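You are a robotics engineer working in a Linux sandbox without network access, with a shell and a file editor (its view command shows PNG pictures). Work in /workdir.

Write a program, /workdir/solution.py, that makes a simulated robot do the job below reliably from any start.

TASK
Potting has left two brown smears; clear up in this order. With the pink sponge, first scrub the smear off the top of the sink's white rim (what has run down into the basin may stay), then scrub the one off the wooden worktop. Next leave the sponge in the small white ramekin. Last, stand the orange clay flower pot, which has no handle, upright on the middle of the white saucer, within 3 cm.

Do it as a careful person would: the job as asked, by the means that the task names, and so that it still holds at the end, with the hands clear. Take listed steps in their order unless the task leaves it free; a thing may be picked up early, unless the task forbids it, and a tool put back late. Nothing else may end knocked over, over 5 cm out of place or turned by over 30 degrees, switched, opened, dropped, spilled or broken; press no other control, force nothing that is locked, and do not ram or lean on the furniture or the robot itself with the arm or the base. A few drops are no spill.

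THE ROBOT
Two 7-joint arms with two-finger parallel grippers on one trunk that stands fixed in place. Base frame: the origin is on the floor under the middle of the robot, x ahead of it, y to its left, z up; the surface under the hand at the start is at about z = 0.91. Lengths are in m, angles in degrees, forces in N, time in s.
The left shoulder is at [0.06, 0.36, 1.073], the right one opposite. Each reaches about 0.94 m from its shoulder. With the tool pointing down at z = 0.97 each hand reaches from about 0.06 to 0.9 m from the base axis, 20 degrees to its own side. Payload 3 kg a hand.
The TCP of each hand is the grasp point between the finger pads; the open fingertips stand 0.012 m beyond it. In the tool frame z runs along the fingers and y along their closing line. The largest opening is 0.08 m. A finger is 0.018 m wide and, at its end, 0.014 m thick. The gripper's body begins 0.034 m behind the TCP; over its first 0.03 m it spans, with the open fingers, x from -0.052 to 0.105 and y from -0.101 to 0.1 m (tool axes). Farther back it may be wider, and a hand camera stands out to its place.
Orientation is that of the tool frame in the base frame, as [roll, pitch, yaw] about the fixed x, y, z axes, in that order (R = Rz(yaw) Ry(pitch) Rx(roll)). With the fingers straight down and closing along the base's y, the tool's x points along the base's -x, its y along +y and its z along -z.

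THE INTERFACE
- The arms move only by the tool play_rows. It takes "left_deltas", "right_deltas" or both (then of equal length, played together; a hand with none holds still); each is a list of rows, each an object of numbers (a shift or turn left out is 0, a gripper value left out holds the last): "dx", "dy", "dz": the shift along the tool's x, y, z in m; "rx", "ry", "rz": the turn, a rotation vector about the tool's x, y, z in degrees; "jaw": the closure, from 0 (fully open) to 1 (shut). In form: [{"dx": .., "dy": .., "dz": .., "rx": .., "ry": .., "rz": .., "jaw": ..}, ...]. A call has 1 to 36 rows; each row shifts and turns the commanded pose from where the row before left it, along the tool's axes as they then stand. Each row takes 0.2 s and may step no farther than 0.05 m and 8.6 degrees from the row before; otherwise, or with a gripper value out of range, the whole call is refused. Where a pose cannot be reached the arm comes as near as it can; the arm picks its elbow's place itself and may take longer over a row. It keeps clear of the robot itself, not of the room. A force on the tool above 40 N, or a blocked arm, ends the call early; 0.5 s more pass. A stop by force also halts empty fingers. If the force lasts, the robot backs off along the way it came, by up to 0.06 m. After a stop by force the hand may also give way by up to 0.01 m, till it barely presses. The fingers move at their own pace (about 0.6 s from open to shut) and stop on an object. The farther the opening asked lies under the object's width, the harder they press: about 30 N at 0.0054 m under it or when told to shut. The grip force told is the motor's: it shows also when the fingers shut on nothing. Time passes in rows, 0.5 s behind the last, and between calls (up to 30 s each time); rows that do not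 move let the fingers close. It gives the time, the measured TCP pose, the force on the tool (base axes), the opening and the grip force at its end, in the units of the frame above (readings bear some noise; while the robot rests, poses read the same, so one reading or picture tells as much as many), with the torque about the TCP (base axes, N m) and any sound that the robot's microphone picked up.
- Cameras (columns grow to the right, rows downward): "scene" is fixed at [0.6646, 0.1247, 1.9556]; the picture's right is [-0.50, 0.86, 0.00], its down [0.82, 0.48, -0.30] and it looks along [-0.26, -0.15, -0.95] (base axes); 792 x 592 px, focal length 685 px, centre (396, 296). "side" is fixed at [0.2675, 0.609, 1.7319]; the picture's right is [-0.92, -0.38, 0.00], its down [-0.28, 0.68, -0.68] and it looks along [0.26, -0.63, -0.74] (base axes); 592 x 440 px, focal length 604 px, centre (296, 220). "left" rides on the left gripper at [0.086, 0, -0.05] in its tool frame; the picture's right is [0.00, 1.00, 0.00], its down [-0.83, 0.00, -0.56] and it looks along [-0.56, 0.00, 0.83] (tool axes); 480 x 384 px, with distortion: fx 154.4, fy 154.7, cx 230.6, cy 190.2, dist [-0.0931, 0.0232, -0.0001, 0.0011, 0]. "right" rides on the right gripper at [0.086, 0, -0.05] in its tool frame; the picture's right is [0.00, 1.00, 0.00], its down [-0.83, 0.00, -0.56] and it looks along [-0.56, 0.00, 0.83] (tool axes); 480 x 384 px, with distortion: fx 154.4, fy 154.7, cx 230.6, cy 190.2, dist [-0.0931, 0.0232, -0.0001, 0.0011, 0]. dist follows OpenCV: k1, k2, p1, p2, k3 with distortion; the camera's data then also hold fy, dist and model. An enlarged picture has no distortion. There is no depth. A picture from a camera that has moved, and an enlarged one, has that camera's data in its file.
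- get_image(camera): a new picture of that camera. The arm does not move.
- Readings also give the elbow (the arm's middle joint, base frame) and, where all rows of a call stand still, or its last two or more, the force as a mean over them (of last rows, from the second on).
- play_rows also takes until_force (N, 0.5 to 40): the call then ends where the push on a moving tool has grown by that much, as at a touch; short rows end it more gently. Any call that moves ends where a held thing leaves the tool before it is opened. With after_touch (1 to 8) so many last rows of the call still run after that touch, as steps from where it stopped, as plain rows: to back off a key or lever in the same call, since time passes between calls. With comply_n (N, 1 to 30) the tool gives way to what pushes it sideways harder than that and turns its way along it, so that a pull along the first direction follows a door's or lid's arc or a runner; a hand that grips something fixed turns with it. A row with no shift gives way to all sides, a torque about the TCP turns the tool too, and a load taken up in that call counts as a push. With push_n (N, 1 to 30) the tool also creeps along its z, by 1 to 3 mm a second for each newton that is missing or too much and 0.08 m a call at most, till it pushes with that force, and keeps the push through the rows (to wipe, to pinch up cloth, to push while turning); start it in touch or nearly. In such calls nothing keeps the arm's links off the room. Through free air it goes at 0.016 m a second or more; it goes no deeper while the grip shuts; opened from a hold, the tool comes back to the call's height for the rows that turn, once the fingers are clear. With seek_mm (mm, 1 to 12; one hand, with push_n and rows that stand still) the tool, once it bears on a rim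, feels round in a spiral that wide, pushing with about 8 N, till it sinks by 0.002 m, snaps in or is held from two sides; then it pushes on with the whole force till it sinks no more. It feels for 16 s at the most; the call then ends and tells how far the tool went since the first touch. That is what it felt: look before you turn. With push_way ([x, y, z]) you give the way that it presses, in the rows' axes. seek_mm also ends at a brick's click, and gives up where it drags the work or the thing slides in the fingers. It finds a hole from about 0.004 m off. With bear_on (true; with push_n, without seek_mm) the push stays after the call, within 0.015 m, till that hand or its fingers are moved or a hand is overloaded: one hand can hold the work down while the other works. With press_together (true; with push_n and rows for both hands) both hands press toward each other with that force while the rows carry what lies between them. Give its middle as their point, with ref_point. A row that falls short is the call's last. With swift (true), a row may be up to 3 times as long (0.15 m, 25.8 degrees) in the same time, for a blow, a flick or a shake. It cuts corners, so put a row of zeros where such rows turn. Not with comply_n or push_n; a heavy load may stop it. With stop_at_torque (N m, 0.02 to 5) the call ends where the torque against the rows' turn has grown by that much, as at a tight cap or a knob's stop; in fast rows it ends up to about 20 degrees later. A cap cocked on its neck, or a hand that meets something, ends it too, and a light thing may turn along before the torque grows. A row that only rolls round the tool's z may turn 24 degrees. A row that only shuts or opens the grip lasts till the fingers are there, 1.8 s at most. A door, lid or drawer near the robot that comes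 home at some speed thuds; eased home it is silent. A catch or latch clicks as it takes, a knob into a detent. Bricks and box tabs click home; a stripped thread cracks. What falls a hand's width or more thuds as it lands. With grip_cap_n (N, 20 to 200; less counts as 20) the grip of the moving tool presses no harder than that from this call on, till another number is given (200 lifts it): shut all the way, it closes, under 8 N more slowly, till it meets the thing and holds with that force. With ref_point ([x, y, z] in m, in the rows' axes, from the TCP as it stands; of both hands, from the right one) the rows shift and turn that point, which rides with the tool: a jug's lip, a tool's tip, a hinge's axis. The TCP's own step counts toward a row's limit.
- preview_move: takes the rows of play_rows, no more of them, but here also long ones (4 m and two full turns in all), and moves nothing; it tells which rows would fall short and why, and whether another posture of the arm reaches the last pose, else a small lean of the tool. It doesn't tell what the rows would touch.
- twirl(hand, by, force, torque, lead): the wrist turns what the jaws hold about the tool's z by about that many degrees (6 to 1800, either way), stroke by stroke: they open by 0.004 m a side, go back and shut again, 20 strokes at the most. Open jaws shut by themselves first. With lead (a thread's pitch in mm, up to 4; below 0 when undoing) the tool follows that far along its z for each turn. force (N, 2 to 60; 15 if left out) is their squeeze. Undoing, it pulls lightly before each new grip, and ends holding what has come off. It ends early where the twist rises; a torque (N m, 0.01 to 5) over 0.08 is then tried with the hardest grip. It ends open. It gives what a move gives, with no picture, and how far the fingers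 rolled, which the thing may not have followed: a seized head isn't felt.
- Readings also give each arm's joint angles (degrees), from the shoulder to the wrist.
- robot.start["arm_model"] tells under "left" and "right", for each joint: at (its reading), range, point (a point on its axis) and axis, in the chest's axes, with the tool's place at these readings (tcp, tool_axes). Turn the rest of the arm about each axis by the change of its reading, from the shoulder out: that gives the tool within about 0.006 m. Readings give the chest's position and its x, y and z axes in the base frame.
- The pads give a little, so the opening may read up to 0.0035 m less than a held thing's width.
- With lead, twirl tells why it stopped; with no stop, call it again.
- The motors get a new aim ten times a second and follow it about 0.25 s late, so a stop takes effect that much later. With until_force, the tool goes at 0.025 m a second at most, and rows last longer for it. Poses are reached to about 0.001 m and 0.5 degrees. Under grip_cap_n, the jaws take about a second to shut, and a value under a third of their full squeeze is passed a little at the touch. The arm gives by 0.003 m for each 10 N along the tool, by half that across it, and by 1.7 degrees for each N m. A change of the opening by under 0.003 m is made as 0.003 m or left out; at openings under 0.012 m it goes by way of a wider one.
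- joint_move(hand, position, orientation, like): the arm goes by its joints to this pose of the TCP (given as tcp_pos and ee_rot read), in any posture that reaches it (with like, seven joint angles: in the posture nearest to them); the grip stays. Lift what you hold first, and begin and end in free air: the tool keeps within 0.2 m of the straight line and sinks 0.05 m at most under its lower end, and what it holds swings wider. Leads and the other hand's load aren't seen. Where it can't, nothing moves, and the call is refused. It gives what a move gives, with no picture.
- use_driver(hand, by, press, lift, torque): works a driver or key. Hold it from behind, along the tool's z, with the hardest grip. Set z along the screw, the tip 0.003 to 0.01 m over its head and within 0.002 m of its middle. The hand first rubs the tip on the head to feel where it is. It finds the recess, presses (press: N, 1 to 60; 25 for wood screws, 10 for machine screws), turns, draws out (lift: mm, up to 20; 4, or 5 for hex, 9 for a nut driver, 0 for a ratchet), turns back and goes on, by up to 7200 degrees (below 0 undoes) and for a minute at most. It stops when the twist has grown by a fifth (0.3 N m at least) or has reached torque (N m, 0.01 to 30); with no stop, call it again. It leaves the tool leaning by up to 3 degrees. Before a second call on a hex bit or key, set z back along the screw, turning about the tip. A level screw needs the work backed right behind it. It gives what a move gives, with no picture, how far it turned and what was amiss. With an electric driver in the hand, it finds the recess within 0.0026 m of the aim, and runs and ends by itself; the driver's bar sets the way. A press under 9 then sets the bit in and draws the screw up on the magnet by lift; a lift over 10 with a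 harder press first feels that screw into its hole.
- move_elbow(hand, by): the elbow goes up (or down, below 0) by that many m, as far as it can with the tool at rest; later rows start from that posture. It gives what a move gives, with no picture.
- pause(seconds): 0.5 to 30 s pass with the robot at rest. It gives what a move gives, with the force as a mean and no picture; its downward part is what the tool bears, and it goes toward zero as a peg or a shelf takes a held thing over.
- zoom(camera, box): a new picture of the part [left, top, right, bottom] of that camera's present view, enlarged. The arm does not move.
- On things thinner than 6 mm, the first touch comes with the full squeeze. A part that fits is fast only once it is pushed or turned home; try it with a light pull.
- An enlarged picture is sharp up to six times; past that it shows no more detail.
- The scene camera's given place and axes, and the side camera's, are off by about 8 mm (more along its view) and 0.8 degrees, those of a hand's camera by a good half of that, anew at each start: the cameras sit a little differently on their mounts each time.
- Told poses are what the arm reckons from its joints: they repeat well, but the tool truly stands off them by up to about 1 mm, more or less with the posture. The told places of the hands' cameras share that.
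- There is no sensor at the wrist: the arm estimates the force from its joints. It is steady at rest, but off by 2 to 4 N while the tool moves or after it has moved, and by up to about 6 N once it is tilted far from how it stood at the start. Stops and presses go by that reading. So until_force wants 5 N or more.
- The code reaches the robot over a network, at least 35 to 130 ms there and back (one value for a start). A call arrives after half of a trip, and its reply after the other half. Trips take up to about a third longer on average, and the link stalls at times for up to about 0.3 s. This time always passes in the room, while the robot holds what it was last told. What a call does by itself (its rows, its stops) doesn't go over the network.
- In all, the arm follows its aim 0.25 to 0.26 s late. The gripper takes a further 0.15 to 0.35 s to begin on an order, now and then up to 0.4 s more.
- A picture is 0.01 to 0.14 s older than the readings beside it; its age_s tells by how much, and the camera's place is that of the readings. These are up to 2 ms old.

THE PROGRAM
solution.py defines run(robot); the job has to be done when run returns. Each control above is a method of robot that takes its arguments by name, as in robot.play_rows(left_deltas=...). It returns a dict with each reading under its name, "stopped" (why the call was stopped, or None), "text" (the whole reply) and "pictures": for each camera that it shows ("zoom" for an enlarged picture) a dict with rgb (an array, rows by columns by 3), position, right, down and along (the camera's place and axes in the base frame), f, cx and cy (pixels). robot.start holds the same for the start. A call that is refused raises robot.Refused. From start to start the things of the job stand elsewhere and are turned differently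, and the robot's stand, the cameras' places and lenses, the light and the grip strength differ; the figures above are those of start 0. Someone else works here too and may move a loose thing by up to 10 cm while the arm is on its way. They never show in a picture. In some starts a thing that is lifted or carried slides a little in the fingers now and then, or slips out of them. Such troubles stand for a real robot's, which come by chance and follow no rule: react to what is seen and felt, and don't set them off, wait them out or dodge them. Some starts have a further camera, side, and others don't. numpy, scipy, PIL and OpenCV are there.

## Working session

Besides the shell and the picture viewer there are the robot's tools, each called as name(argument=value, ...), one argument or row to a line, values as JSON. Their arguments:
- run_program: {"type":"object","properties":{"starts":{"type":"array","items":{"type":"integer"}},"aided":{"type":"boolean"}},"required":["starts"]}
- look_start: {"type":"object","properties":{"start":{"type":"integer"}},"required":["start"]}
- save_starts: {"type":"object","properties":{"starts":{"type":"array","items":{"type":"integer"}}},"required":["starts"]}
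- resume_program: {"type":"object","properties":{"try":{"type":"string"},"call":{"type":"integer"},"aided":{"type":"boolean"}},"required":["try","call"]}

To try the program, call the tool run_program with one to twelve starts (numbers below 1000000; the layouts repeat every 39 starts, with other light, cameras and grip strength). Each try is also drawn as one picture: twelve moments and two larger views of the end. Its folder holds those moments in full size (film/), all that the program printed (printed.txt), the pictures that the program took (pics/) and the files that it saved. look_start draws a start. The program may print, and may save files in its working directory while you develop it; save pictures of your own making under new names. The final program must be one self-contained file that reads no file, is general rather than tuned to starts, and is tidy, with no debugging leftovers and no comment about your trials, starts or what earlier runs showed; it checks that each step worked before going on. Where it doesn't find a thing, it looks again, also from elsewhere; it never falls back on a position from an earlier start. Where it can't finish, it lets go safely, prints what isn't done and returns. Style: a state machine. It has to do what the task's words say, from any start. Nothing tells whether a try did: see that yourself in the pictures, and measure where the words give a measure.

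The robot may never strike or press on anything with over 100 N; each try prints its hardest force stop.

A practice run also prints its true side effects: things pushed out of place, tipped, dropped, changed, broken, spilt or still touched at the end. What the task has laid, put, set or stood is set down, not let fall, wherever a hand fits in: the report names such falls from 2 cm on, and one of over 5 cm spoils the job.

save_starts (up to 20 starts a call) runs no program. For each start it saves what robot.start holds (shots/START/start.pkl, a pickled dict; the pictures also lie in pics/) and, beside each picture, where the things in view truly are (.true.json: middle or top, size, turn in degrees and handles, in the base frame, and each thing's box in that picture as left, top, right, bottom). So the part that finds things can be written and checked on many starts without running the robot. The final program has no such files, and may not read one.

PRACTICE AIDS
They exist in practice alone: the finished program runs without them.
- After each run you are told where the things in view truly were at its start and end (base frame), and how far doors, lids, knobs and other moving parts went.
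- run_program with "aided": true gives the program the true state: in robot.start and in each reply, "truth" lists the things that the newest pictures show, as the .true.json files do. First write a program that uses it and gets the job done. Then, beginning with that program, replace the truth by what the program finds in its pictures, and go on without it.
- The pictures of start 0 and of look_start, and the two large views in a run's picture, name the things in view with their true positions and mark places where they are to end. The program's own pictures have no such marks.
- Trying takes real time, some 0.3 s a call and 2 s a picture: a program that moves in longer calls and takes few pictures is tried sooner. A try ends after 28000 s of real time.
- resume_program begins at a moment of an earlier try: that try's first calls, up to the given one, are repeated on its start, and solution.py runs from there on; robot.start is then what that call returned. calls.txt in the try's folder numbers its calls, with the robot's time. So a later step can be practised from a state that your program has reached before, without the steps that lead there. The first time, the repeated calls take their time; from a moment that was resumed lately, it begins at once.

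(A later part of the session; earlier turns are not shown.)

```bash
cd /workdir && sleep 2 && sed -n 1,520p solution.py
```

```text
"""Scrub two smears off with the sponge, leave it in the ramekin, stand the flower pot on the saucer.

The right arm does the job and sees it through its hand camera; the left arm only moves aside.
The scene camera tells when someone has moved a thing.
The job itself is the state machine `Job` at the end of this file.
"""
import itertools
import re
from collections import Counter, namedtuple
from enum import Enum, auto

import cv2
import numpy as np
from scipy import ndimage
from scipy.optimize import least_squares
from scipy.spatial.transform import Rotation

# The room and the things (m).
WORKTOP = 0.91
RIM = WORKTOP + 0.02
BASIN = WORKTOP - 0.11
RIM_WIDTH = 0.03
WORKTOP_DEPTH = 0.615
SPONGE = np.array([0.066, 0.046, 0.025])
FLOOR_THICKNESS = 0.009  # of the saucer and of the ramekin

# A round thing is known by its colour and by the step round its lip: `edge` is the radius of that
# step, and `contrast` the mix of log red, green and blue that rises there on the way outward.
Round = namedtuple("Round", "name radius height colour edge contrast")
SAUCER = Round("saucer", 0.070, 0.020, "white", 0.0712, (0.4, 0, -1))
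POT = Round("flower pot", 0.045, 0.080, "clay", 0.040, (0, 1, 0))
RAMEKIN = Round("ramekin", 0.042, 0.045, "white", 0.0425, (0.6, 0, -1))
POT_FOOT = 0.040  # radius

# The robot (m, degrees).
SHOULDER = np.array([0.06, -0.36, 1.073])
WRIST_BEHIND_TCP = 0.207
WRIST_OFF_AXIS = 0.088
WRIST_REACH = (0.24, 0.70)  # from the shoulder
YAW_RANGE = (-110, 170)
CAMERA = np.array([0.086, 0.0, -0.05])
FULL_OPENING = 0.08
FINGERTIP = 0.012
THIN = 0.016  # an opening under this is no hold of the sponge


class Setback(Exception):
    """Something went otherwise than planned; the job can go on from a fresh look."""


class NotFound(Setback):
    """Something does not show in the pictures."""

    def __str__(self):
        return f"the {self.args[0]} was not found"


# ---------------------------------------------------------------- geometry

def heading(degrees):
    """Unit vector(s) in the floor plane."""
    angle = np.radians(degrees)
    return np.stack([np.cos(angle), np.sin(angle)], -1)


def at_height(xy, z):
    xy = np.asarray(xy, float)[..., :2]
    return np.concatenate([xy, np.full(xy.shape[:-1] + (1,), z)], -1)


def distance(a, b):
    """In the floor plane."""
    return np.linalg.norm(np.asarray(a)[..., :2] - np.asarray(b)[..., :2], axis=-1)


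def pose(xy, z, yaw, lean=0.0):
    """A pose of the hand: its camera faces toward `yaw`, its wrist leans back from there by `lean`."""
    return np.array([xy[0], xy[1], z, yaw, lean], float)


def raised(hand_pose, by):
    return hand_pose + [0, 0, by, 0, 0]


def tool_axes(poses):
    angles = np.stack([poses[..., 3], 180 - poses[..., 4]], -1)
    return Rotation.from_euler("ZY", angles.reshape(-1, 2), degrees=True).as_matrix().reshape(poses.shape[:-1] + (3, 3))


def yaws_like(yaw, period):
    """The yaws within the wrist's range that differ from this one by whole periods."""
    return np.arange(YAW_RANGE[0] + (yaw - YAW_RANGE[0]) % period, YAW_RANGE[1], period)


def overreach(poses, spare=0.0):
    """By how much the poses lie outside the arm's easy reach, if that ends `spare` short."""
    way, axis = poses[..., :3] - SHOULDER, tool_axes(poses)[..., 2]
    along, across = np.sum(way * axis, -1), np.linalg.norm(np.cross(way, axis), axis=-1)
    reach = np.hypot(along - WRIST_BEHIND_TCP, across - WRIST_OFF_AXIS)
    return np.abs(reach - np.clip(reach, WRIST_REACH[0], WRIST_REACH[1] - spare))


def corners(low, high):
    return np.array(list(itertools.product(*zip(low, high))), float)


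def box_surface(low, high, spacing):
    counts = np.ceil(np.subtract(high, low) / spacing).astype(int) + 1
    points = np.array(list(itertools.product(*map(np.linspace, low, high, counts))))
    return points[np.any((points == low) | (points == high), axis=1)]


def finger_boxes(opening):
    boxes = []
    for side in (1, -1):
        for half_width, thickness, z0, z1 in ((0.009, 0.014, -0.004, FINGERTIP), (0.0105, 0.026, -0.034, -0.004)):
            y0, y1 = sorted((side * opening / 2, side * (opening / 2 + thickness)))
            boxes.append(((-half_width, y0, z0), (half_width, y1, z1)))
    return boxes


def hand_points(opening):
    """Points on the fingers, the body, the camera and the wrist, in the tool frame."""
    body = (((-0.031, -0.102, -0.07), (0.031, 0.102, -0.034)), ((-0.052, -0.02, -0.08), (-0.028, 0.02, -0.044)),
            ((0.03, -0.014, -0.081), (0.105, 0.014, -0.045)), ((-0.06, -0.06, -0.15), (0.06, 0.06, -0.12)))
    return np.concatenate([box_surface(*box, 0.016) for box in finger_boxes(opening)]
                          + [box_surface(*box, 0.03) for box in body])


class Grid:
    """A raster over the floor plane; rows run along x, columns along y."""

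    def __init__(self, low, high, cell):
        self.low, self.cell = np.array(low, float), cell
        self.x, self.y = np.meshgrid(*(np.arange(a, b, cell) for a, b in zip(low, high)), indexing="ij")
        self.xy = np.stack([self.x, self.y], -1)

    @classmethod
    def around(cls, centre, reach, cell):
        return cls(np.subtract(centre[:2], reach), np.add(centre[:2], reach), cell)

    def at(self, z):
        return at_height(self.xy, z)

    def distance(self, centre):
        return np.hypot(self.x - centre[0], self.y - centre[1])

    def index(self, xy):
        cells = np.rint((np.asarray(xy)[..., :2] - self.low) / self.cell).astype(int)
        return tuple(np.moveaxis(np.clip(cells, 0, np.array(self.x.shape) - 1), -1, 0))

    def disc(self, diameter):
        steps = np.arange(-round(diameter / 2 / self.cell), round(diameter / 2 / self.cell) + 1)
        return (np.hypot(steps, steps[:, None]) < steps[-1] + 0.45).astype(np.uint8)

    def opened(self, mask, diameter):
        """The mask without its parts that are narrower than `diameter`."""
        return cv2.morphologyEx(mask.astype(np.uint8), cv2.MORPH_OPEN, self.disc(diameter)) > 0


def largest_patch(mask):
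    labels, count = ndimage.label(mask, np.ones((3, 3)))
    return labels == 1 + np.argmax(np.bincount(labels.ravel())[1:]) if count else mask


# ---------------------------------------------------------------- pictures

class View:
    """One picture: its geometry and what colour each pixel has. `opening` is given for the hand camera's."""

    def __init__(self, picture, opening=None):
        self.log = np.log(cv2.GaussianBlur(np.asarray(picture["rgb"], np.float32), (0, 0), 0.6) + 8)
        self.chroma = self.log[..., :2] - self.log[..., 1:]
        self.told_position = np.array(picture["position"], float)
        self.told_axes = np.array([picture[key] for key in ("right", "down", "along")], float)
        self.focal = np.array([picture["f"], picture.get("fy", picture["f"])])
        self.centre = np.array([picture["cx"], picture["cy"]])
        self.distortion = np.array(picture.get("dist", np.zeros(5)), float)
        self.opening = opening
        self.remount(np.zeros(6))

    def remount(self, mount):
        """Apply the mount's error: a rotation vector and a shift, both in the camera's axes."""
        self.axes = Rotation.from_rotvec(mount[:3]).as_matrix() @ self.told_axes
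        self.position = self.told_position + mount[3:] @ self.told_axes

    def interpret(self, mount, wood):
        """Sort the pixels by their tint against the wood's, and mask the hand out."""
        self.remount(mount)
        self.red, self.yellow = np.moveaxis(self.chroma - wood, -1, 0)
        self.warmth = self.red - 0.55 * self.yellow
        woody = (np.abs(self.red) < 0.1) & (np.abs(self.yellow) < 0.15)
        self.light = self.log[..., 0] - np.median(self.log[..., 0][woody] if woody.any() else self.log[..., 0])
        self.colours = {
            "pink": (self.warmth > 0.4) & (self.yellow < -0.42),
            "clay": (self.warmth > 0.16) & (self.yellow > -0.34),
            "white": (self.red < -0.13) & (self.yellow < -0.2) & (self.light > -0.75),
            "wood": (np.abs(self.warmth) < 0.11) & (self.light > -0.9) & (self.yellow > -0.3),
        }
        self.colours["rich wood"] = self.colours["wood"] & (self.yellow > -0.17)
        self.open = np.ones(woody.shape, bool) if self.opening is None else self.beside_hand()
        return self

    def beside_hand(self):
        hand = np.zeros(self.log.shape[:2], np.uint8)
        along = np.array([-0.56, 0.0, 0.83])
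        in_tool = np.array([[0.0, 1.0, 0.0], [-along[2], 0.0, along[0]], along])
        for box in finger_boxes(self.opening):
            points = self.told_position + (corners(*box) - CAMERA) @ in_tool.T @ self.told_axes
            cv2.fillConvexPoly(hand, cv2.convexHull(self.pixels(points).astype(np.int32)), 1)
        hand[int(self.centre[1] + 0.8 * self.focal[1]):] = 1
        hand[0], hand[:, 0], hand[:, -1] = 1, 1, 1
        return cv2.dilate(hand, np.ones((9, 9), np.uint8)) == 0

    def slopes(self, points):
        """Where points lie in the ideal, undistorted picture of focal length 1."""
        seen = (points - self.position) @ self.axes.T
        return np.clip(seen[..., :2] / np.maximum(seen[..., 2:], 1e-4), -9, 9)

    def pixels(self, points):
        x, y = np.moveaxis(self.slopes(points), -1, 0)
        k1, k2, p1, p2, k3 = self.distortion
        r2 = x * x + y * y
        radial = 1 + r2 * (k1 + r2 * (k2 + r2 * k3))
        bent = np.stack([x * radial + 2 * p1 * x * y + p2 * (r2 + 2 * x * x),
                         y * radial + 2 * p2 * x * y + p1 * (r2 + 2 * y * y)], -1)
        return self.centre + self.focal * bent

    def undistort(self, pixels):
        lens = np.array([[self.focal[0], 0, self.centre[0]], [0, self.focal[1], self.centre[1]], [0, 0, 1]])
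        until = (cv2.TERM_CRITERIA_COUNT, 30, 0)
        pixels = np.asarray(pixels, float).reshape(-1, 1, 2)
        return cv2.undistortPointsIter(pixels, lens, self.distortion, None, None, until)[:, 0]

    def on_plane(self, slopes, z):
        """Where the rays with these slopes meet the level plane at height z."""
        rays = at_height(slopes, 1.0) @ self.axes
        return self.position[:2] + rays[..., :2] * (z - self.position[2]) / np.minimum(rays[..., 2:], -1e-3)

    def sample(self, points, *layers):
        """The layers' values at a 2-D array of points; 0 outside the picture."""
        where = self.pixels(points).astype(np.float32)
        return [cv2.remap(np.asarray(layer, np.float32), where, None, cv2.INTER_LINEAR) for layer in layers]

    def near_side(self, colour):
        """The pixels of the largest patch of a colour that lie on the camera's side of the fingers."""
        pixels = self.colours[colour].copy()
        pixels[int(self.centre[1] + 0.25 * self.focal[1]):] = False
        return largest_patch(pixels)

    def clear_of(self, *colours):
        """The pixels that show neither the hand nor anything of these colours."""
        hidden = np.zeros(self.open.shape, np.uint8)
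        for colour in colours:
            hidden |= cv2.morphologyEx(self.colours[colour].astype(np.uint8), cv2.MORPH_OPEN, np.ones((3, 3), np.uint8))
        return self.open & (cv2.dilate(hidden, np.ones((7, 7), np.uint8)) == 0)


def wood_tint(views):
    """The commonest warm tint in these views, which is the worktop's."""
    tints = np.concatenate([view.chroma[::3, ::3].reshape(-1, 2) for view in views])
    tints = tints[(tints[:, 0] > 0.12) & (tints[:, 1] > 0.2)]
    tint = np.median(tints, axis=0)
    for reach in (0.15, 0.1, 0.1):
        tint = np.median(tints[np.linalg.norm(tints - tint, axis=1) < reach], axis=0)
    return tint


# ---------------------------------------------------------------- the camera's mount

def grain(view, grid):
    """The worktop's grain as seen from straight above, and where the view shows it."""
    flat = view.open & ~view.colours["white"] & (view.warmth < 0.22) & (view.light > -1.3)
    seen, shade = view.sample(grid.at(WORKTOP), flat, view.log[..., 1])
    seen = cv2.erode((seen > 0.99).astype(np.float32), grid.disc(0.012))
    fine, coarse = (cv2.GaussianBlur(shade * seen, (0, 0), size) / (cv2.GaussianBlur(seen, (0, 0), size) + 1e-3)
                    for size in (0.0015 / grid.cell, 0.006 / grid.cell))
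    return np.tanh((fine - coarse) / 0.03) * seen, seen


def matching_patches(first, second, grid, search):
    """Patches of grain that two views share: their place in each, and how firmly they fix it."""
    half, reach = int(0.03 / grid.cell), int(search / grid.cell)
    margin = half + reach
    for row, column in itertools.product(*(range(margin, size - margin, half) for size in grid.x.shape)):
        patch = np.s_[row - half:row + half + 1, column - half:column + half + 1]
        if np.mean(first[1][patch] * second[1][patch]) < 0.6:
            continue
        window = second[0][row - margin:row + margin + 1, column - margin:column + margin + 1]
        likeness = cv2.matchTemplate(window, first[0][patch], cv2.TM_CCORR_NORMED)
        i, j = np.unravel_index(np.argmax(likeness), likeness.shape)
        if likeness[i, j] < 0.55 or not (0 < i < 2 * reach and 0 < j < 2 * reach):
            continue
        peak = likeness[i - 1:i + 2, j - 1:j + 2]
        twist = (peak[0, 2] + peak[2, 0] - peak[0, 0] - peak[2, 2]) / 4
        bend = np.array([[-np.diff(peak[:, 1], 2)[0], twist], [twist, -np.diff(peak[1], 2)[0]]])
        if np.linalg.eigvalsh(bend)[0] > 1e-3:
            shift = np.linalg.solve(bend, [(peak[2, 1] - peak[0, 1]) / 2, (peak[1, 2] - peak[1, 0]) / 2])
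            here = grid.xy[row, column]
            yield here, here + (shift + (i - reach, j - reach)) * grid.cell, np.linalg.cholesky(bend)


def calibrate(views):
    """The mount's error that makes the worktop's grain coincide in all views."""
    grid = Grid((0.15, -0.5), (0.95, 0.15), 0.002)
    spread_of_mount = np.array([0.01] * 3 + [0.005] * 3)
    mount = np.zeros(6)
    for search, tolerance in ((0.03, 0.6), (0.008, 0.2)):
        grains = [grain(view, grid) for view in views]
        pairs = []
        for a, b in itertools.combinations(range(len(views)), 2):
            found = list(matching_patches(grains[a], grains[b], grid, search))
            if found:
                in_a, in_b, firmness = map(np.array, zip(*found))
                pairs.append((views[a], views[a].slopes(at_height(in_a, WORKTOP)),
                              views[b], views[b].slopes(at_height(in_b, WORKTOP)), firmness))

        def misfit(guess):
            for view in views:
                view.remount(guess)
            gaps = [1000 * np.einsum("ni,nij->nj", a.on_plane(in_a, WORKTOP) - b.on_plane(in_b, WORKTOP), firmness)
                    for a, in_a, b, in_b, firmness in pairs]
            return np.concatenate([gap.ravel() for gap in gaps] + [0.3 * tolerance * guess / spread_of_mount])

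        for loss in ("soft_l1", "cauchy"):
            mount = least_squares(misfit, mount, loss=loss, f_scale=tolerance, x_scale=spread_of_mount).x
    if np.sum(np.abs(misfit(mount)) < 2 * tolerance) < 300:
        raise NotFound("grain of the worktop")
    return mount


# ---------------------------------------------------------------- finding the round things

def unhidden(view, kind):
    return view.clear_of("pink") if kind.colour == "clay" else view.clear_of("pink", "clay")


def round_scores(views, kind, grid, base=WORKTOP):
    """For each cell, how much the views look as if the thing stood there (0 to 1)."""
    spokes = heading(np.arange(0, 360, 10.0))
    total, weight = 0.0, 0.0
    for view in views:
        seen, shade, colour = view.sample(grid.at(base + kind.height), unhidden(view, kind),
                                          view.log @ kind.contrast, view.colours[kind.colour])
        seen = cv2.erode(seen, np.ones((3, 3)))
        slope = np.stack(np.gradient(cv2.GaussianBlur(shade, (0, 0), 0.0015 / grid.cell), grid.cell), -1)
        slope *= (seen / np.sqrt(np.sum(slope ** 2, -1) + 12 ** 2))[..., None]
        step = cover = 0.0
        for spoke in spokes:
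            outward = np.maximum(slope @ spoke, 0) ** 2
            step = step + shifted(outward, spoke * kind.edge / grid.cell)
            cover = cover + shifted(seen, spoke * kind.edge / grid.cell)
        disc = grid.disc(2 * kind.edge).astype(np.float32)
        filled, shown = (cv2.filter2D(layer, -1, disc / disc.sum()) for layer in (colour * seen, seen))
        total = total + step * filled / np.maximum(shown, 0.03)
        weight = weight + cover
    return total / np.maximum(weight, 0.3 * len(spokes) * len(views))


def shifted(layer, cells):
    """The layer as it is that many cells farther on."""
    shift = np.float32([[1, 0, -cells[1]], [0, 1, -cells[0]]])
    return cv2.warpAffine(layer.astype(np.float32), shift, layer.shape[::-1])


def lip_points(view, kind, centre, reach, base=WORKTOP):
    """Points of the step round the lip, within `reach` of where a thing at `centre` would show it."""
    offsets = np.linspace(-reach - 0.002, reach + 0.002, 41)
    spokes = heading(np.arange(0, 360, 4.0))
    points = at_height(centre + spokes[:, None] * (kind.edge + offsets)[:, None], base + kind.height)
    seen, shade = view.sample(points, unhidden(view, kind), view.log @ kind.contrast)
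    pitch = offsets[1] - offsets[0]
    step = ndimage.gaussian_filter(shade, (0.7, 0.0007 / pitch), order=(0, 1), mode=("wrap", "nearest")) / pitch
    step *= ndimage.minimum_filter1d(seen, 3, axis=1) > 0.9
    best = np.argmax(step * np.exp(-0.5 * (offsets / reach) ** 2), axis=1)
    for _ in range(6):
        best = np.clip(best, 1, len(offsets) - 2)
        near = np.take_along_axis(step, best[:, None] + [-1, 0, 1], 1)
        best = best + np.argmax(near, axis=1) - 1
    bend = near[:, 0] - 2 * near[:, 1] + near[:, 2]
    good = (near.min(axis=1) > 0) & (near[:, 1] > 15) & (np.argmax(near, axis=1) == 1) & (bend < 0)
    radii = kind.edge + offsets[best[good]] + 0.5 * pitch * (near[good, 0] - near[good, 2]) / bend[good]
    return centre + spokes[good] * radii[:, None]


def fit_round(views, kind, centre, base=WORKTOP):
    """The middle of the lip's circle, and the share of that circle which the views bear out."""
    for reach in (0.005, 0.003):
        points = np.concatenate([lip_points(view, kind, centre, reach, base) for view in views])
        if len(points) < 12:
            return centre, 0.0
        fit = least_squares(lambda c: 1000 * (np.linalg.norm(points - c, axis=1) - kind.edge), centre,
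                            loss="cauchy", f_scale=1.0, x_scale=0.001)
        centre = fit.x
    arms = (points - centre)[np.abs(fit.fun) < 2.0]
    return centre, len(set(np.degrees(np.arctan2(arms[:, 1], arms[:, 0])) // 6)) / 60


# ---------------------------------------------------------------- fitting shapes to outlines

# `size` is the length, width and height as the sponge lies; `yaw` is the direction of its length.
Sponge = namedtuple("Sponge", "centre yaw size misfit")
# `foot` is the middle of the pot's underside; `tilt` is a level rotation vector.
Pot = namedtuple("Pot", "foot tilt misfit")
Outline = namedtuple("Outline", "view slopes extents unhidden")
AROUND = heading(np.arange(0, 360, 7.5))


def outline(view, colour):
    """The largest patch of a colour: how far it extends each way, and whether it truly ends there."""
    mask = (view.colours[colour] & view.open).astype(np.uint8)
    for operation in (cv2.MORPH_CLOSE, cv2.MORPH_OPEN):
        mask = cv2.morphologyEx(mask, operation, np.ones((3, 3), np.uint8))
    contours, _ = cv2.findContours(mask, cv2.RETR_EXTERNAL, cv2.CHAIN_APPROX_NONE)
    contour = max(contours, key=cv2.contourArea, default=None)
    if contour is None or cv2.contourArea(contour) < 40:
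        return None
    pixels = contour[:, 0]
    inner = cv2.erode(view.open.astype(np.uint8), np.ones((5, 5), np.uint8))[pixels[:, 1], pixels[:, 0]] > 0
    slopes = view.undistort(pixels)
    reach = slopes @ AROUND.T
    return Outline(view, slopes, reach.max(axis=0), inner[reach.argmax(axis=0)])


def outline_gaps(outlines, points):
    """How far (mm) the hull of the points stands out over the outlines, each way in each view."""
    return np.concatenate([((found.view.slopes(points) @ AROUND.T).max(axis=0) - found.extents)[found.unhidden]
                           * 1000 * ((points.mean(axis=0) - found.view.position) @ found.view.axes[2])
                           for found in outlines])


def sponge_points(centre, yaw, size):
    """Points whose hull is the sponge, a box with rounded edges."""
    half = size / 2 + 0.0005
    box = np.concatenate([corners(bevel - half, half - bevel) for bevel in 0.002 * (1 - np.eye(3))])
    return centre + Rotation.from_euler("z", yaw, degrees=True).apply(box)


def fit_sponge(views, floors_near):
    """The pose in which the sponge, resting on one of its faces, best fills its outline in the views."""
    outlines = [found for view in views if (found := outline(view, "pink")) and found.unhidden.mean() > 0.4]
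    if not outlines:
        return None
    best = max(outlines, key=lambda found: found.unhidden.mean() * len(found.slopes))
    fits = []
    sizes = SPONGE[np.array([[0, 1, 2], [0, 2, 1], [1, 2, 0]])]
    for floor, size in itertools.product((WORKTOP, RIM, WORKTOP + RAMEKIN.height, BASIN), sizes):
        z = floor + size[2] / 2
        start = best.view.on_plane(best.slopes, z).mean(axis=0)
        if not np.any(np.abs(floors_near(start) - floor) < 0.002):
            continue

        def gaps(guess):
            return outline_gaps(outlines, sponge_points(at_height(guess, z), guess[2], size))

        yaw = min(range(0, 180, 15), key=lambda turn: np.std(gaps([*start, turn])))
        fit = least_squares(gaps, [*start, yaw], loss="soft_l1", f_scale=0.7, x_scale=[0.001, 0.001, 1])
        fits.append(Sponge(at_height(fit.x, z), fit.x[2], size, np.mean(np.abs(fit.fun))))
    return min(fits, key=lambda fit: fit.misfit, default=None)


def pot_points(foot, tilt, heights=(0, POT.height / 2, POT.height)):
    """Points on the pot, ring by ring."""
    rings = [at_height(AROUND[::2] * np.interp(z, (0, POT.height), (POT_FOOT, POT.radius)), z) for z in heights]
    return foot + Rotation.from_rotvec([*tilt, 0]).apply(np.concatenate(rings))


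def pot_ends(points):
    """The middles of the foot and of the lip, from the pot's points."""
    return points.reshape(3, -1, 3).mean(axis=1)[[0, -1]]


def lip_shift(pot, other):
    """How far the lips of two poses of the pot lie apart at the most."""
    lips = [pot_points(each.foot, each.tilt, [POT.height]) for each in (pot, other)]
    return np.linalg.norm(lips[0] - lips[1], axis=1).max()


def fit_pot(view, foot, tilt):
    """The pot that best fills its outline in a close view, starting from a guess; None if it does not show."""
    found = outline(view, "clay")
    if found is None or found.unhidden.mean() < 0.4:
        return None
    slack = np.array([0.001] * 3 + [0.02] * 2)

    def gaps(off):
        return np.concatenate([outline_gaps([found], pot_points(foot + off[:3], tilt + off[3:])), off / slack])

    off = np.zeros(5)
    for tolerance in (5.0, 1.0):
        fit = least_squares(gaps, off, loss="cauchy", f_scale=tolerance, x_scale=slack)
        off = fit.x
    return Pot(foot + off[:3], tilt + off[3:], np.median(np.abs(fit.fun[:-5])))

# ---------------------------------------------------------------- the room

def layers(views, points, values, usable=lambda view: view.open):
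    """What each view shows at the points, stacked; NaN where it does not see them."""
    stack = []
    for view in views:
        seen, value = view.sample(points, usable(view), values(view))
        stack.append(np.where(seen > 0.99, value, np.nan))
    return np.array(stack)


def median_of(stack, least=1, upper=False):
    """The lower or upper median over the views that see a point; 0 where fewer than `least` do."""
    count = np.sum(np.isfinite(stack), axis=0)
    middle = np.take_along_axis(np.sort(stack, axis=0), np.maximum(count - 1 + upper, 0)[None] // 2, 0)[0]
    return np.where(count >= least, middle, 0.0)


class Room:
    """The worktop, the sink on its left and all that stands there, as a map of heights."""

    LEDGE = 0.14  # the sink's back ledge, which bears the plug and the taps
    TALL = 1.6

    def __init__(self, views):
        self.grid = Grid((0.1, -0.65), (1.1, 0.6), 0.003)
```

```bash
cd /workdir && sed -n 520,1000p solution.py
```

```text
        self.grid = Grid((0.1, -0.65), (1.1, 0.6), 0.003)
        self.things = {}
        self.astray = None  # a thing that has left its place and is not yet found again
        self.trace_edges(views)
        along, across = self.measure(self.grid.xy)
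        self.worktop = (along > self.front) & (along < self.back) & (across < 0)
        self.built = np.where(self.worktop, WORKTOP, 0.0)
        self.built[(along > self.front - 0.03) & (across >= 0)] = RIM
        self.built[(along > self.front + 0.01) & (across > RIM_WIDTH)] = BASIN
        self.built[(along > self.back - self.LEDGE) & (across > RIM_WIDTH)] = RIM + 0.05
        self.built[(along > self.back - 1.5 * self.LEDGE) & (across > 0.2) | (along >= self.back)] = self.TALL
        self.clutter = np.zeros_like(self.built)
        self.littered = np.zeros_like(self.worktop)

    def trace_edges(self, views):
        """Find the rim's outer edge, and the worktop's front and back."""
        grid = self.grid
        wood = layers(views, grid.at(WORKTOP), lambda view: view.colours["rich wood"])
        wood = largest_patch(grid.opened(median_of(wood, 2) > 0.5, 0.018))
        white = median_of(layers(views, grid.at(RIM), lambda view: view.colours["white"])) > 0.5
        plain = median_of(layers(views, grid.at(WORKTOP), lambda view: view.colours["wood"]), upper=True) > 0.5
        last_wood = np.where(largest_patch(grid.opened(plain, 0.012)), grid.y, -np.inf).max(axis=1)
        first_white = np.where(white & (grid.y > last_wood[:, None] - 0.005), grid.y, np.inf).min(axis=1)
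        rows = wood.any(axis=1) & (first_white < last_wood + 0.03)
        if rows.sum() * grid.cell < 0.25:
            raise NotFound("rim of the sink")
        x, y = grid.x[rows, 0], first_white[rows]
        line = least_squares(lambda p: p[0] + p[1] * (x - x.mean()) - y, [np.median(y), 0.0],
                             loss="cauchy", f_scale=0.0015).x
        self.origin = np.array([x.mean(), line[0]])
        self.yaw = np.degrees(np.arctan(line[1]))
        self.axes = heading([self.yaw, self.yaw + 90])
        along, across = self.measure(grid.xy)
        strip = wood & (across > -0.25) & (across < -0.02)
        columns = strip.any(axis=0)
        self.front = np.percentile(np.where(strip, along, np.inf).min(axis=0)[columns], 30)
        self.back = self.front + WORKTOP_DEPTH

    def measure(self, xy):
        """How far points lie along the rim, and across it from its outer edge toward the basin."""
        return np.moveaxis((np.asarray(xy)[..., :2] - self.origin) @ self.axes.T, -1, 0)

    def place(self, along, across):
        return self.origin + np.stack(np.broadcast_arrays(along, across), -1) @ self.axes

    def base(self, kind, centre):
        """The height that a round thing at `centre` stands on."""
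        on_saucer = kind is POT and SAUCER in self.things and distance(centre, self.things[SAUCER]) < SAUCER.radius
        return WORKTOP + on_saucer * FLOOR_THICKNESS

    def floors_near(self, xy):
        return np.unique(self.heights(clutter=False)[self.grid.distance(xy) < 0.02])

    def sight(self, kind, views, near=None):
        """Where the views show a round thing: still at `near`, else round it, or anywhere; None if nowhere."""
        grid, base = self.grid, WORKTOP
        if near is not None:
            grid, base = Grid.around(near, 0.18, 0.002), self.base(kind, near)
            centre, share = fit_round(views, kind, near, base)
            if share > 0.45 and distance(centre, near) < 0.004:
                return centre
        cells = self.grid.index(grid.xy)
        possible = self.worktop[cells] & (self.clutter[cells] < WORKTOP + 0.05) & (self.measure(grid.xy)[1] < -0.02)
        for other, centre in self.things.items():
            if other is not kind and other.colour == kind.colour:
                possible &= grid.distance(centre) > other.radius + kind.radius - 0.01
                line_of_sight = views[-1].slopes(at_height(centre, WORKTOP + other.height))
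                possible &= grid.distance(views[-1].on_plane(line_of_sight, base + kind.height)) > kind.radius
        scores = round_scores(views, kind, grid, base) * possible
        best = np.unravel_index(np.argmax(scores), scores.shape)
        if scores[best] < 0.5:
            return None
        centre, share = fit_round(views, kind, grid.xy[best], self.base(kind, grid.xy[best]))
        return centre if share > 0.25 else None

    def align(self, view):
        """The mount's error that makes a fixed camera's view show the round things at their places."""
        shifts = []
        for kind, centre in self.things.items():
            grid = Grid.around(centre, kind.radius + 0.05, 0.002)
            scores = round_scores([view], kind, grid) * (grid.distance(centre) < 0.045)
            shifts.append(centre - grid.xy[np.unravel_index(np.argmax(scores), scores.shape)])
        return np.concatenate([np.zeros(3), view.told_axes @ at_height(np.median(shifts, axis=0), 0)])

    def vacated(self, kind, view):
        """Whether the view shows bare wood where a round thing should stand."""
        centre = self.things[kind]
        grid = Grid.around(centre, kind.radius, 0.003)
        wood, = view.sample(grid.at(self.base(kind, centre) + kind.height / 2), view.colours["rich wood"])
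        return wood[grid.distance(centre) < 0.7 * kind.radius].mean() > 0.15

    def carve(self, views, flat):
        """Map the things that are no part of the job: they reach up to where a view sees wood past them."""
        solid = self.worktop & ~flat & (self.measure(self.grid.xy)[0] < self.back - 0.015)
        for kind, centre in self.things.items():
            solid &= self.grid.distance(centre) > kind.radius + 0.015
        wood = layers(views, self.grid.at(WORKTOP + 0.003), lambda view: view.colours["wood"])
        self.littered = solid & (np.sum(wood < 0.5, axis=0) >= np.sum(wood >= 0.5, axis=0))
        bare = [cv2.erode((view.colours["wood"] & view.open).astype(np.uint8), np.ones((2, 2), np.uint8))
                for view in views]
        clutter = np.zeros(solid.shape, np.float32)
        for z in np.arange(WORKTOP, WORKTOP + 0.26, 0.015):
            for view, wood in zip(views, bare):
                solid &= view.sample(self.grid.at(z), wood)[0] < 0.5
            solid = self.grid.opened(solid, 0.012)
            clutter[solid] = z + 0.015
        self.clutter = cv2.dilate(clutter, self.grid.disc(0.03))

    def heights(self, without=(), clutter=True):
        heights = np.maximum(self.built, self.clutter * clutter)
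        for kind, centre in self.things.items():
            if kind not in without:
                covered = self.grid.distance(centre) < kind.radius + 0.004 * (kind is POT) + 0.1 * (kind is self.astray)
                heights[covered] = np.maximum(heights[covered], self.base(kind, centre) + kind.height)
        return heights.astype(np.float32)

    # ------------------------------------------------------------ smears

    def in_sight(self, view, points):
        """Whether no round thing stands between the camera and the points."""
        free = np.ones(points.shape[:-1], bool)
        for kind, centre in self.things.items():
            for share in (0.0, 0.33, 0.67, 1.0):
                rise = (WORKTOP + share * kind.height - points[..., 2:]) / (view.position[2] - points[..., 2:])
                free &= distance(points + np.maximum(rise, 0) * (view.position - points), centre) > kind.radius + 0.005
        return free

    def stain(self, views, points):
        """How much browner than the surface at large each view shows the points; NaN where they are hidden."""
        stack = layers(views, points, lambda view: (view.red + view.yellow) / 2, lambda view: view.clear_of("pink"))
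        for view, layer in zip(views, stack):
            layer[~self.in_sight(view, points)] = np.nan
        return stack

    def worktop_smear(self, views):
        """The points of the largest flat brown patch on the worktop."""
        points = self.grid.at(WORKTOP)
        brown = (median_of(self.stain(views, points), 2, upper=True) > 0.16) & self.worktop
        brown &= median_of(layers(views, points, lambda view: view.yellow - 0.55 * view.red), 2, upper=True) > 0
        brown &= self.measure(points)[1] < -0.01
        return self.grid.xy[largest_patch(self.grid.opened(brown, 0.012))]

    def worktop_rest(self, views, smear):
        """The brown points in and round a smear's place, and the share of that place which was seen."""
        grid = Grid(smear.min(axis=0) - 0.045, smear.max(axis=0) + 0.045, 0.001)
        along, across = self.measure(grid.xy)
        stack = self.stain(views, grid.at(WORKTOP))
        cluttered = self.clutter[self.grid.index(grid.xy)] > 0
        stack[:, (along < self.front + 0.006) | (across > -0.008) | cluttered] = np.nan
        for layer in stack:
            if np.isfinite(layer).any():
                layer -= np.nanmedian(layer)
        elsewhere = np.ones(grid.x.shape, bool)
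        elsewhere[grid.index(smear)] = False
        seen = np.isfinite(stack).any(axis=0)[~elsewhere].mean()
        least = np.where(ndimage.distance_transform_edt(elsewhere) * grid.cell < 0.01, 0.1, 0.18)
        return grid.xy[grid.opened(median_of(stack) > least, 0.002)], seen

    def rim_smear(self, views, start, end, least):
        """The places along the rim where its top is browner than bare by `least`, and the share seen."""
        along, across = np.arange(start, end, 0.001), np.arange(0.004, RIM_WIDTH - 0.003, 0.001)
        stack = self.stain(views, at_height(self.place(along[:, None], across), RIM))
        for layer in stack:
            if np.isfinite(layer).any():
                layer -= np.nanpercentile(layer, 20)
        brown = ndimage.binary_opening(median_of(stack) > least, np.ones((3, 3)))
        return along[brown.any(axis=1)], np.isfinite(stack).any(axis=0).mean()

    # ------------------------------------------------------------ keeping clear

    def lowest(self, poses, body, heights, margins):
        """For each margin and pose, the lowest TCP height that keeps the body's points that far off the heights."""
        points = body @ np.swapaxes(tool_axes(poses), -1, -2)
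        cells = self.grid.index(points[..., :2] + poses[..., None, :2])
        return [np.max(cv2.dilate(heights, self.grid.disc(2 * margin))[cells] - points[..., 2], axis=-1) + 0.8 * margin
                for margin in margins]

    def clearance(self, poses, body, floor, without=()):
        """How far the body stays from all that is higher than `floor`, up to 18 mm; minus infinity if it collides."""
        heights = self.heights(without)
        heights[heights < floor + 0.002] = 0
        margins = (0, 0.003, 0.006, 0.009, 0.012, 0.018)
        clearance = np.full(poses.shape[:-1], -np.inf)
        for margin, lowest in zip(margins, self.lowest(poses, body, heights, margins)):
            clearance[lowest <= poses[..., 2]] = margin
        return clearance

    def route(self, start, goal, body, heights, margin, stay_low):
        """Poses from above `start` to above `goal` that keep clear; with `stay_low`, rather round things than over."""
        vias = [(start[:2] + goal[:2]) / 2]
        if stay_low:
            lattice = self.grid.xy[::10, ::10][self.worktop[::10, ::10]]
            vias += list(lattice[distance(lattice, start) + distance(lattice, goal) < distance(start, goal) + 0.14])
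        count = int((distance(start, goal) + 0.002 * np.abs(goal - start)[3:].max()) / 0.012) + 4
        shares = np.linspace(0, 1, count)
        paths = np.array([np.linspace(start, goal, count)] * len(vias))
        for path, via in zip(paths, vias):
            legs = np.cumsum([0, distance(start, via) + 1e-6, distance(via, goal) + 1e-6])
            for axis in (0, 1):
                path[:, axis] = np.interp(shares * legs[-1], legs, (start[axis], via[axis], goal[axis]))
        apart = np.maximum(np.abs(shares - shares[:, None]) * (count - 1) - 1, 0) * 0.015
        lengths = distance(paths[:, 1:], paths[:, :-1]).sum(axis=1)
        for needed in self.lowest(paths, body, heights, (margin, margin / 2, 0.003)):
            levels = np.maximum(paths[..., 2], np.max(needed[:, None, :] - apart, axis=-1))
            best = np.argmin(lengths + 4 * levels.max(axis=1) + 4 * levels.mean(axis=1))
            if levels[best].max() < max(1.25, start[2], goal[2]) + 0.01:
                paths[best, :, 2] = levels[best]
                return paths[best]
        raise Setback("no free way for the hand")

    def space(self, keep_off=(), without=()):
        """For each cell, how far round it the worktop is bare and free of the points `keep_off`."""
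        bare = (np.abs(self.heights(without) - WORKTOP) < 0.002) & ~self.littered
        for points in keep_off:
            bare[self.grid.index(points)] = False
        return ndimage.distance_transform_edt(bare) * self.grid.cell

    def best_spots(self, worth, count=25):
        """The places, spread over a coarse lattice, where the map `worth` is highest."""
        worth = (worth - (self.grid.distance(SHOULDER) > 0.72))[::6, ::6]
        return self.grid.xy[::6, ::6].reshape(-1, 2)[np.argsort(-worth.ravel())[:count]]

# ---------------------------------------------------------------- the arm

class Arm:
    """One arm, moved through poses given in the base frame."""

    ROWS_PER_CALL = 36
    TURN_PER_ROW = 7.5

    def __init__(self, robot, side):
        self.robot, self.side, self.reply = robot, side, robot.start

    def read(self, name):
        return np.array(self.reply[f"{self.side}_{name}"], float)

    @property
    def axes(self):
        return Rotation.from_euler("xyz", self.read("ee_rot"), degrees=True).as_matrix()

    @property
    def pose(self):
        axes, position = self.axes, self.read("tcp_pos")
        yaw = (np.degrees(np.arctan2(-axes[0, 1], axes[1, 1])) + 150) % 360 - 150
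        return pose(position, position[2], yaw, np.degrees(np.arctan2(axes[:2, 2] @ heading(yaw), -axes[2, 2])))

    @property
    def opening(self):
        return float(self.read("opening"))

    def to_base(self, points):
        return self.read("tcp_pos") + points @ self.axes.T

    def to_tool(self, points):
        return (points - self.read("tcp_pos")) @ self.axes

    @property
    def presses(self):
        """Whether the fingers press on something."""
        return self.read("grip_force") > 0.7

    def play(self, rows, **options):
        """Play the rows; returns why they were stopped, or None."""
        self.reply = self.robot.play_rows(**{f"{self.side}_deltas": rows}, **options)
        return self.reply["stopped"]

    def rows_through(self, poses):
        path = np.array([self.pose, *poses])
        axes = np.array([self.axes, *tool_axes(path[1:])])
        shifts = np.einsum("ni,nij->nj", np.diff(path[:, :3], axis=0), axes[:-1])
        turns = Rotation.from_matrix(np.swapaxes(axes[:-1], 1, 2) @ axes[1:]).as_rotvec(degrees=True)
        return [dict(zip(("dx", "dy", "dz", "rx", "ry", "rz"), row)) for row in np.hstack([shifts, turns]).tolist()]

    def in_steps(self, waypoints, step):
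        poses = [self.pose]
        for goal in waypoints:
            way = goal - poses[-1]
            count = max(np.linalg.norm(way[:3]) / step, np.linalg.norm(way[3:]) / self.TURN_PER_ROW)
            poses.extend(np.linspace(poses[-1], goal, int(count) + 2)[1:])
        return poses[1:]

    def move(self, waypoints, step, **options):
        """Go straight from waypoint to waypoint, by at most `step` in each row; returns why it stopped, or None."""
        while len(waypoints):
            poses = self.in_steps(waypoints, step * 1.001)
            played = self.ROWS_PER_CALL
            stopped = self.play(self.rows_through(poses[:played]), **options)
            if stopped:
                # Foam is told as lost whenever it gives way, though the fingers still press on it.
                row = re.search(r"row (\d+)", stopped)
                if not (row and "left the tool" in stopped and self.presses and self.opening > THIN):
                    return stopped
                played = min(int(row[1]), max(len(poses) - 1, 1))
            waypoints = poses[played:]
        return None

    def set_opening(self, opening, rows=1):
        """Bring the fingers to this opening, over so many rows."""
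        closures = np.clip(1 - np.linspace(self.opening, opening, rows + 1)[1:] / FULL_OPENING, 0, 1)
        if self.play([{"jaw": float(closure)} for closure in closures] + [{}, {}]):
            self.play([{"jaw": float(closures[-1])}, {}, {}])


# ---------------------------------------------------------------- the job

class State(Enum):
    CLEAR_THE_WAY = auto()
    SURVEY = auto()
    FIND_AGAIN = auto()
    TAKE_SPONGE = auto()
    LAY_SPONGE_DOWN = auto()
    TOPPLE_SPONGE = auto()
    SCRUB_RIM = auto()
    SCRUB_WORKTOP = auto()
    LEAVE_SPONGE = auto()
    PRESS_SPONGE_IN = auto()
    CHECK_SPONGE = auto()
    FIND_POT = auto()
    TAKE_POT = auto()
    SET_POT_ASIDE = auto()
    STAND_POT = auto()
    CHECK_POT = auto()
    WITHDRAW = auto()
    RECOVER = auto()
    FINISH = auto()


class Step(Enum):
    RIM = "scrub the smear off the sink's rim"
    WORKTOP = "scrub the smear off the worktop"
    SPONGE = "leave the sponge in the ramekin"
    POT = "stand the flower pot on the saucer"


# What the hand holds: points on it in the tool frame, and the pixels that it covers in the picture.
Load = namedtuple("Load", "colour points pixels")

LEFT_REST = pose((0.32, 0.45), 1.30, 0)
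RIGHT_REST = pose((0.52, -0.15), 1.22, -90)
SURVEY_POSES = np.array([pose((0.40, -0.22), 1.21, 0), pose((0.62, -0.08), 1.21, 0), pose((0.64, -0.04), 1.19, -90),
                         pose((0.48, -0.10), 1.19, -90), pose((0.38, 0.0), 1.19, -90), pose((0.38, 0.0), 1.19, 0)])

SPONGE_GRIP_HEIGHT = 0.026  # of the TCP over what the flat sponge lies on
SPONGE_HANG = 0.029  # from the TCP down to the held sponge's underside
SPONGE_SQUEEZED = 0.024
SCRUB_HEIGHT = 0.022
LIP = WORKTOP + RAMEKIN.height
PRESSED_IN = LIP - 0.006
PRESS_OFFSET = 0.014
POT_LEANS = (22, 30)
POT_WALL = 0.0425  # radius of the middle of the wall
POT_GRIP_DEPTH = 0.011
POT_OPENING = 0.036
POT_OFF_MIDDLE = 0.012  # at most, so that it stands on the saucer's flat floor
MOST_SCRUBS = 6  # of one smear; what still shows then is told as not done
MOST_VISITS = 12  # of one state


class Job:
    """The state machine. Each state is a method of its name that returns the next state."""

    def __init__(self, robot):
        self.robot = robot
        self.arm = Arm(robot, "right")
        self.troubles = (Setback, robot.Refused, ValueError, IndexError)  # the last two: a picture that fits nothing
        self.visits = Counter()
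        self.done, self.doubted = set(), set()
        self.room = self.mount = self.wood = self.scene_mount = self.scene_wood = None
        self.watched = [POT, RAMEKIN, SAUCER]
        self.sponge = self.rim_smear = self.worktop_smear = self.to_scrub = None
        self.load = self.load_width = None
        self.grip_fit_for_work = self.pot_in_the_way = False
        self.high_end = self.pot = None

    def run(self):
        state = State.CLEAR_THE_WAY
        while state is not State.FINISH:
            self.visits[state] += 1
            if self.visits[state] > MOST_VISITS * (3 if state is State.RECOVER else 1):
                print(f"giving up at {state.name}")
                self.give_up()
                break
            print(state.name)
            try:
                if self.room and state is not State.RECOVER:
                    self.watch(self.overview())
                state = getattr(self, state.name.lower())()
            except self.troubles as trouble:
                print(f"  setback: {trouble}")
                state = State.RECOVER
        for step in Step:
            print(("done: " if step in self.done else "NOT DONE: ") + step.value)

    def next_state(self):
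        """The state that the job's first open step calls for."""
        step = next((step for step in Step if step not in self.done | self.doubted), None)
        if self.to_scrub is None:
            return State.SURVEY
        if self.room.astray:
            return State.FIND_AGAIN
        if step is None:
            return State.WITHDRAW
        if self.carried():
            return State.SET_POT_ASIDE if self.pot_in_the_way else State.STAND_POT
        if step is Step.POT or self.pot_in_the_way:
            return State.LAY_SPONGE_DOWN if self.load else State.FIND_POT
        if not self.load:
            return State.TAKE_SPONGE if self.high_end is None else State.CHECK_SPONGE
        if not self.grip_fit_for_work:
            return State.LAY_SPONGE_DOWN
        return {Step.RIM: State.SCRUB_RIM, Step.WORKTOP: State.SCRUB_WORKTOP, Step.SPONGE: State.LEAVE_SPONGE}[step]

    # ------------------------------------------------------------ looking

    def picture(self):
        return View(self.robot.get_image(camera="right")["pictures"]["right"], self.arm.opening)

    def glance(self):
        return self.picture().interpret(self.mount, self.wood)

    def overview(self):
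        picture = self.robot.get_image(camera="scene")["pictures"]["scene"]
        return View(picture).interpret(self.scene_mount, self.scene_wood)

    def watch(self, view):
        """It is a setback if the view shows that a thing has left its place."""
        for kind in self.watched:
            if not self.room.astray and kind not in self.carried() and self.room.vacated(kind, view):
                self.room.astray = kind
                raise Setback(f"the {kind.name} has left its place")

    def look(self):
        """A new view from the hand, once the load and the things round it are checked."""
        view = self.glance()
        if self.load:
            self.check_load(view)
        self.watch(self.overview())
        return view

    def check_load(self, view):
        """Note if the load has slid in the fingers; it is a setback if it has left them."""
        pixels = view.near_side(self.load.colour)
        overlap = np.sum(pixels & self.load.pixels) / max(np.sum(pixels | self.load.pixels), 1)
        if self.carried():
            self.room.things[POT] = self.hanging_pot().foot[:2]
        if overlap < 0.2 or not self.arm.presses or self.arm.opening < 0.001:
            self.room.astray = POT if self.carried() else self.room.astray
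            self.load = None
            raise Setback("the load has slipped out")
        if self.carried():
            self.note_hang(view)
        elif overlap < 0.87:
            self.grip_fit_for_work = False

    def view_from_above(self, target, height, unlike=()):
        """Bring the camera over a point, or as nearly as the arm reaches, at a yaw unlike the given ones, and look."""
        options, leans = [], [self.arm.pose[4]] if self.carried() else [0, 15, 30]
        for yaw, lean, short in itertools.product(yaws_like(self.room.yaw, 30), leans, (0.02, 0.06, 0.10, 0.14)):
            option = pose(target, WORKTOP, yaw, lean)
            option[:3] -= tool_axes(option) @ (CAMERA[0] - short, 0, height - WORKTOP)
            options.append(option)
        options = np.array(options)
        lowest, = self.room.lowest(options, self.body(), self.room.heights(self.carried()), [0.02])
        lift = np.maximum(lowest - options[:, 2], 0)
        options[:, 2] += lift
        cameras = options[:, :3] + tool_axes(options) @ CAMERA
        cost = (3 * lift + 20 * overreach(options) + distance(cameras, target) + 0.002 * options[:, 4]
                + 0.0004 * np.abs(options[:, 3] - self.arm.pose[3]) + 0.0004 * np.abs(options[:, 3] + 60))
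        for yaw in unlike:
            cost += 0.3 * (np.abs(options[:, 3] - yaw) < 50)
        self.travel(options[np.argmin(cost)])
        return self.look()

    def locate(self, kind, view=None):
        """Where a round thing is now: from the given view if that shows it, else from ever higher ones."""
        yaws = []
        for height in (None, WORKTOP + kind.height + 0.07, 1.13, 1.2):
            if height:
                view = self.view_from_above(self.room.things[kind], height, yaws)
                yaws.append(self.arm.pose[3])
            found = view and self.room.sight(kind, [view], self.room.things[kind] if len(yaws) < 3 else None)
```

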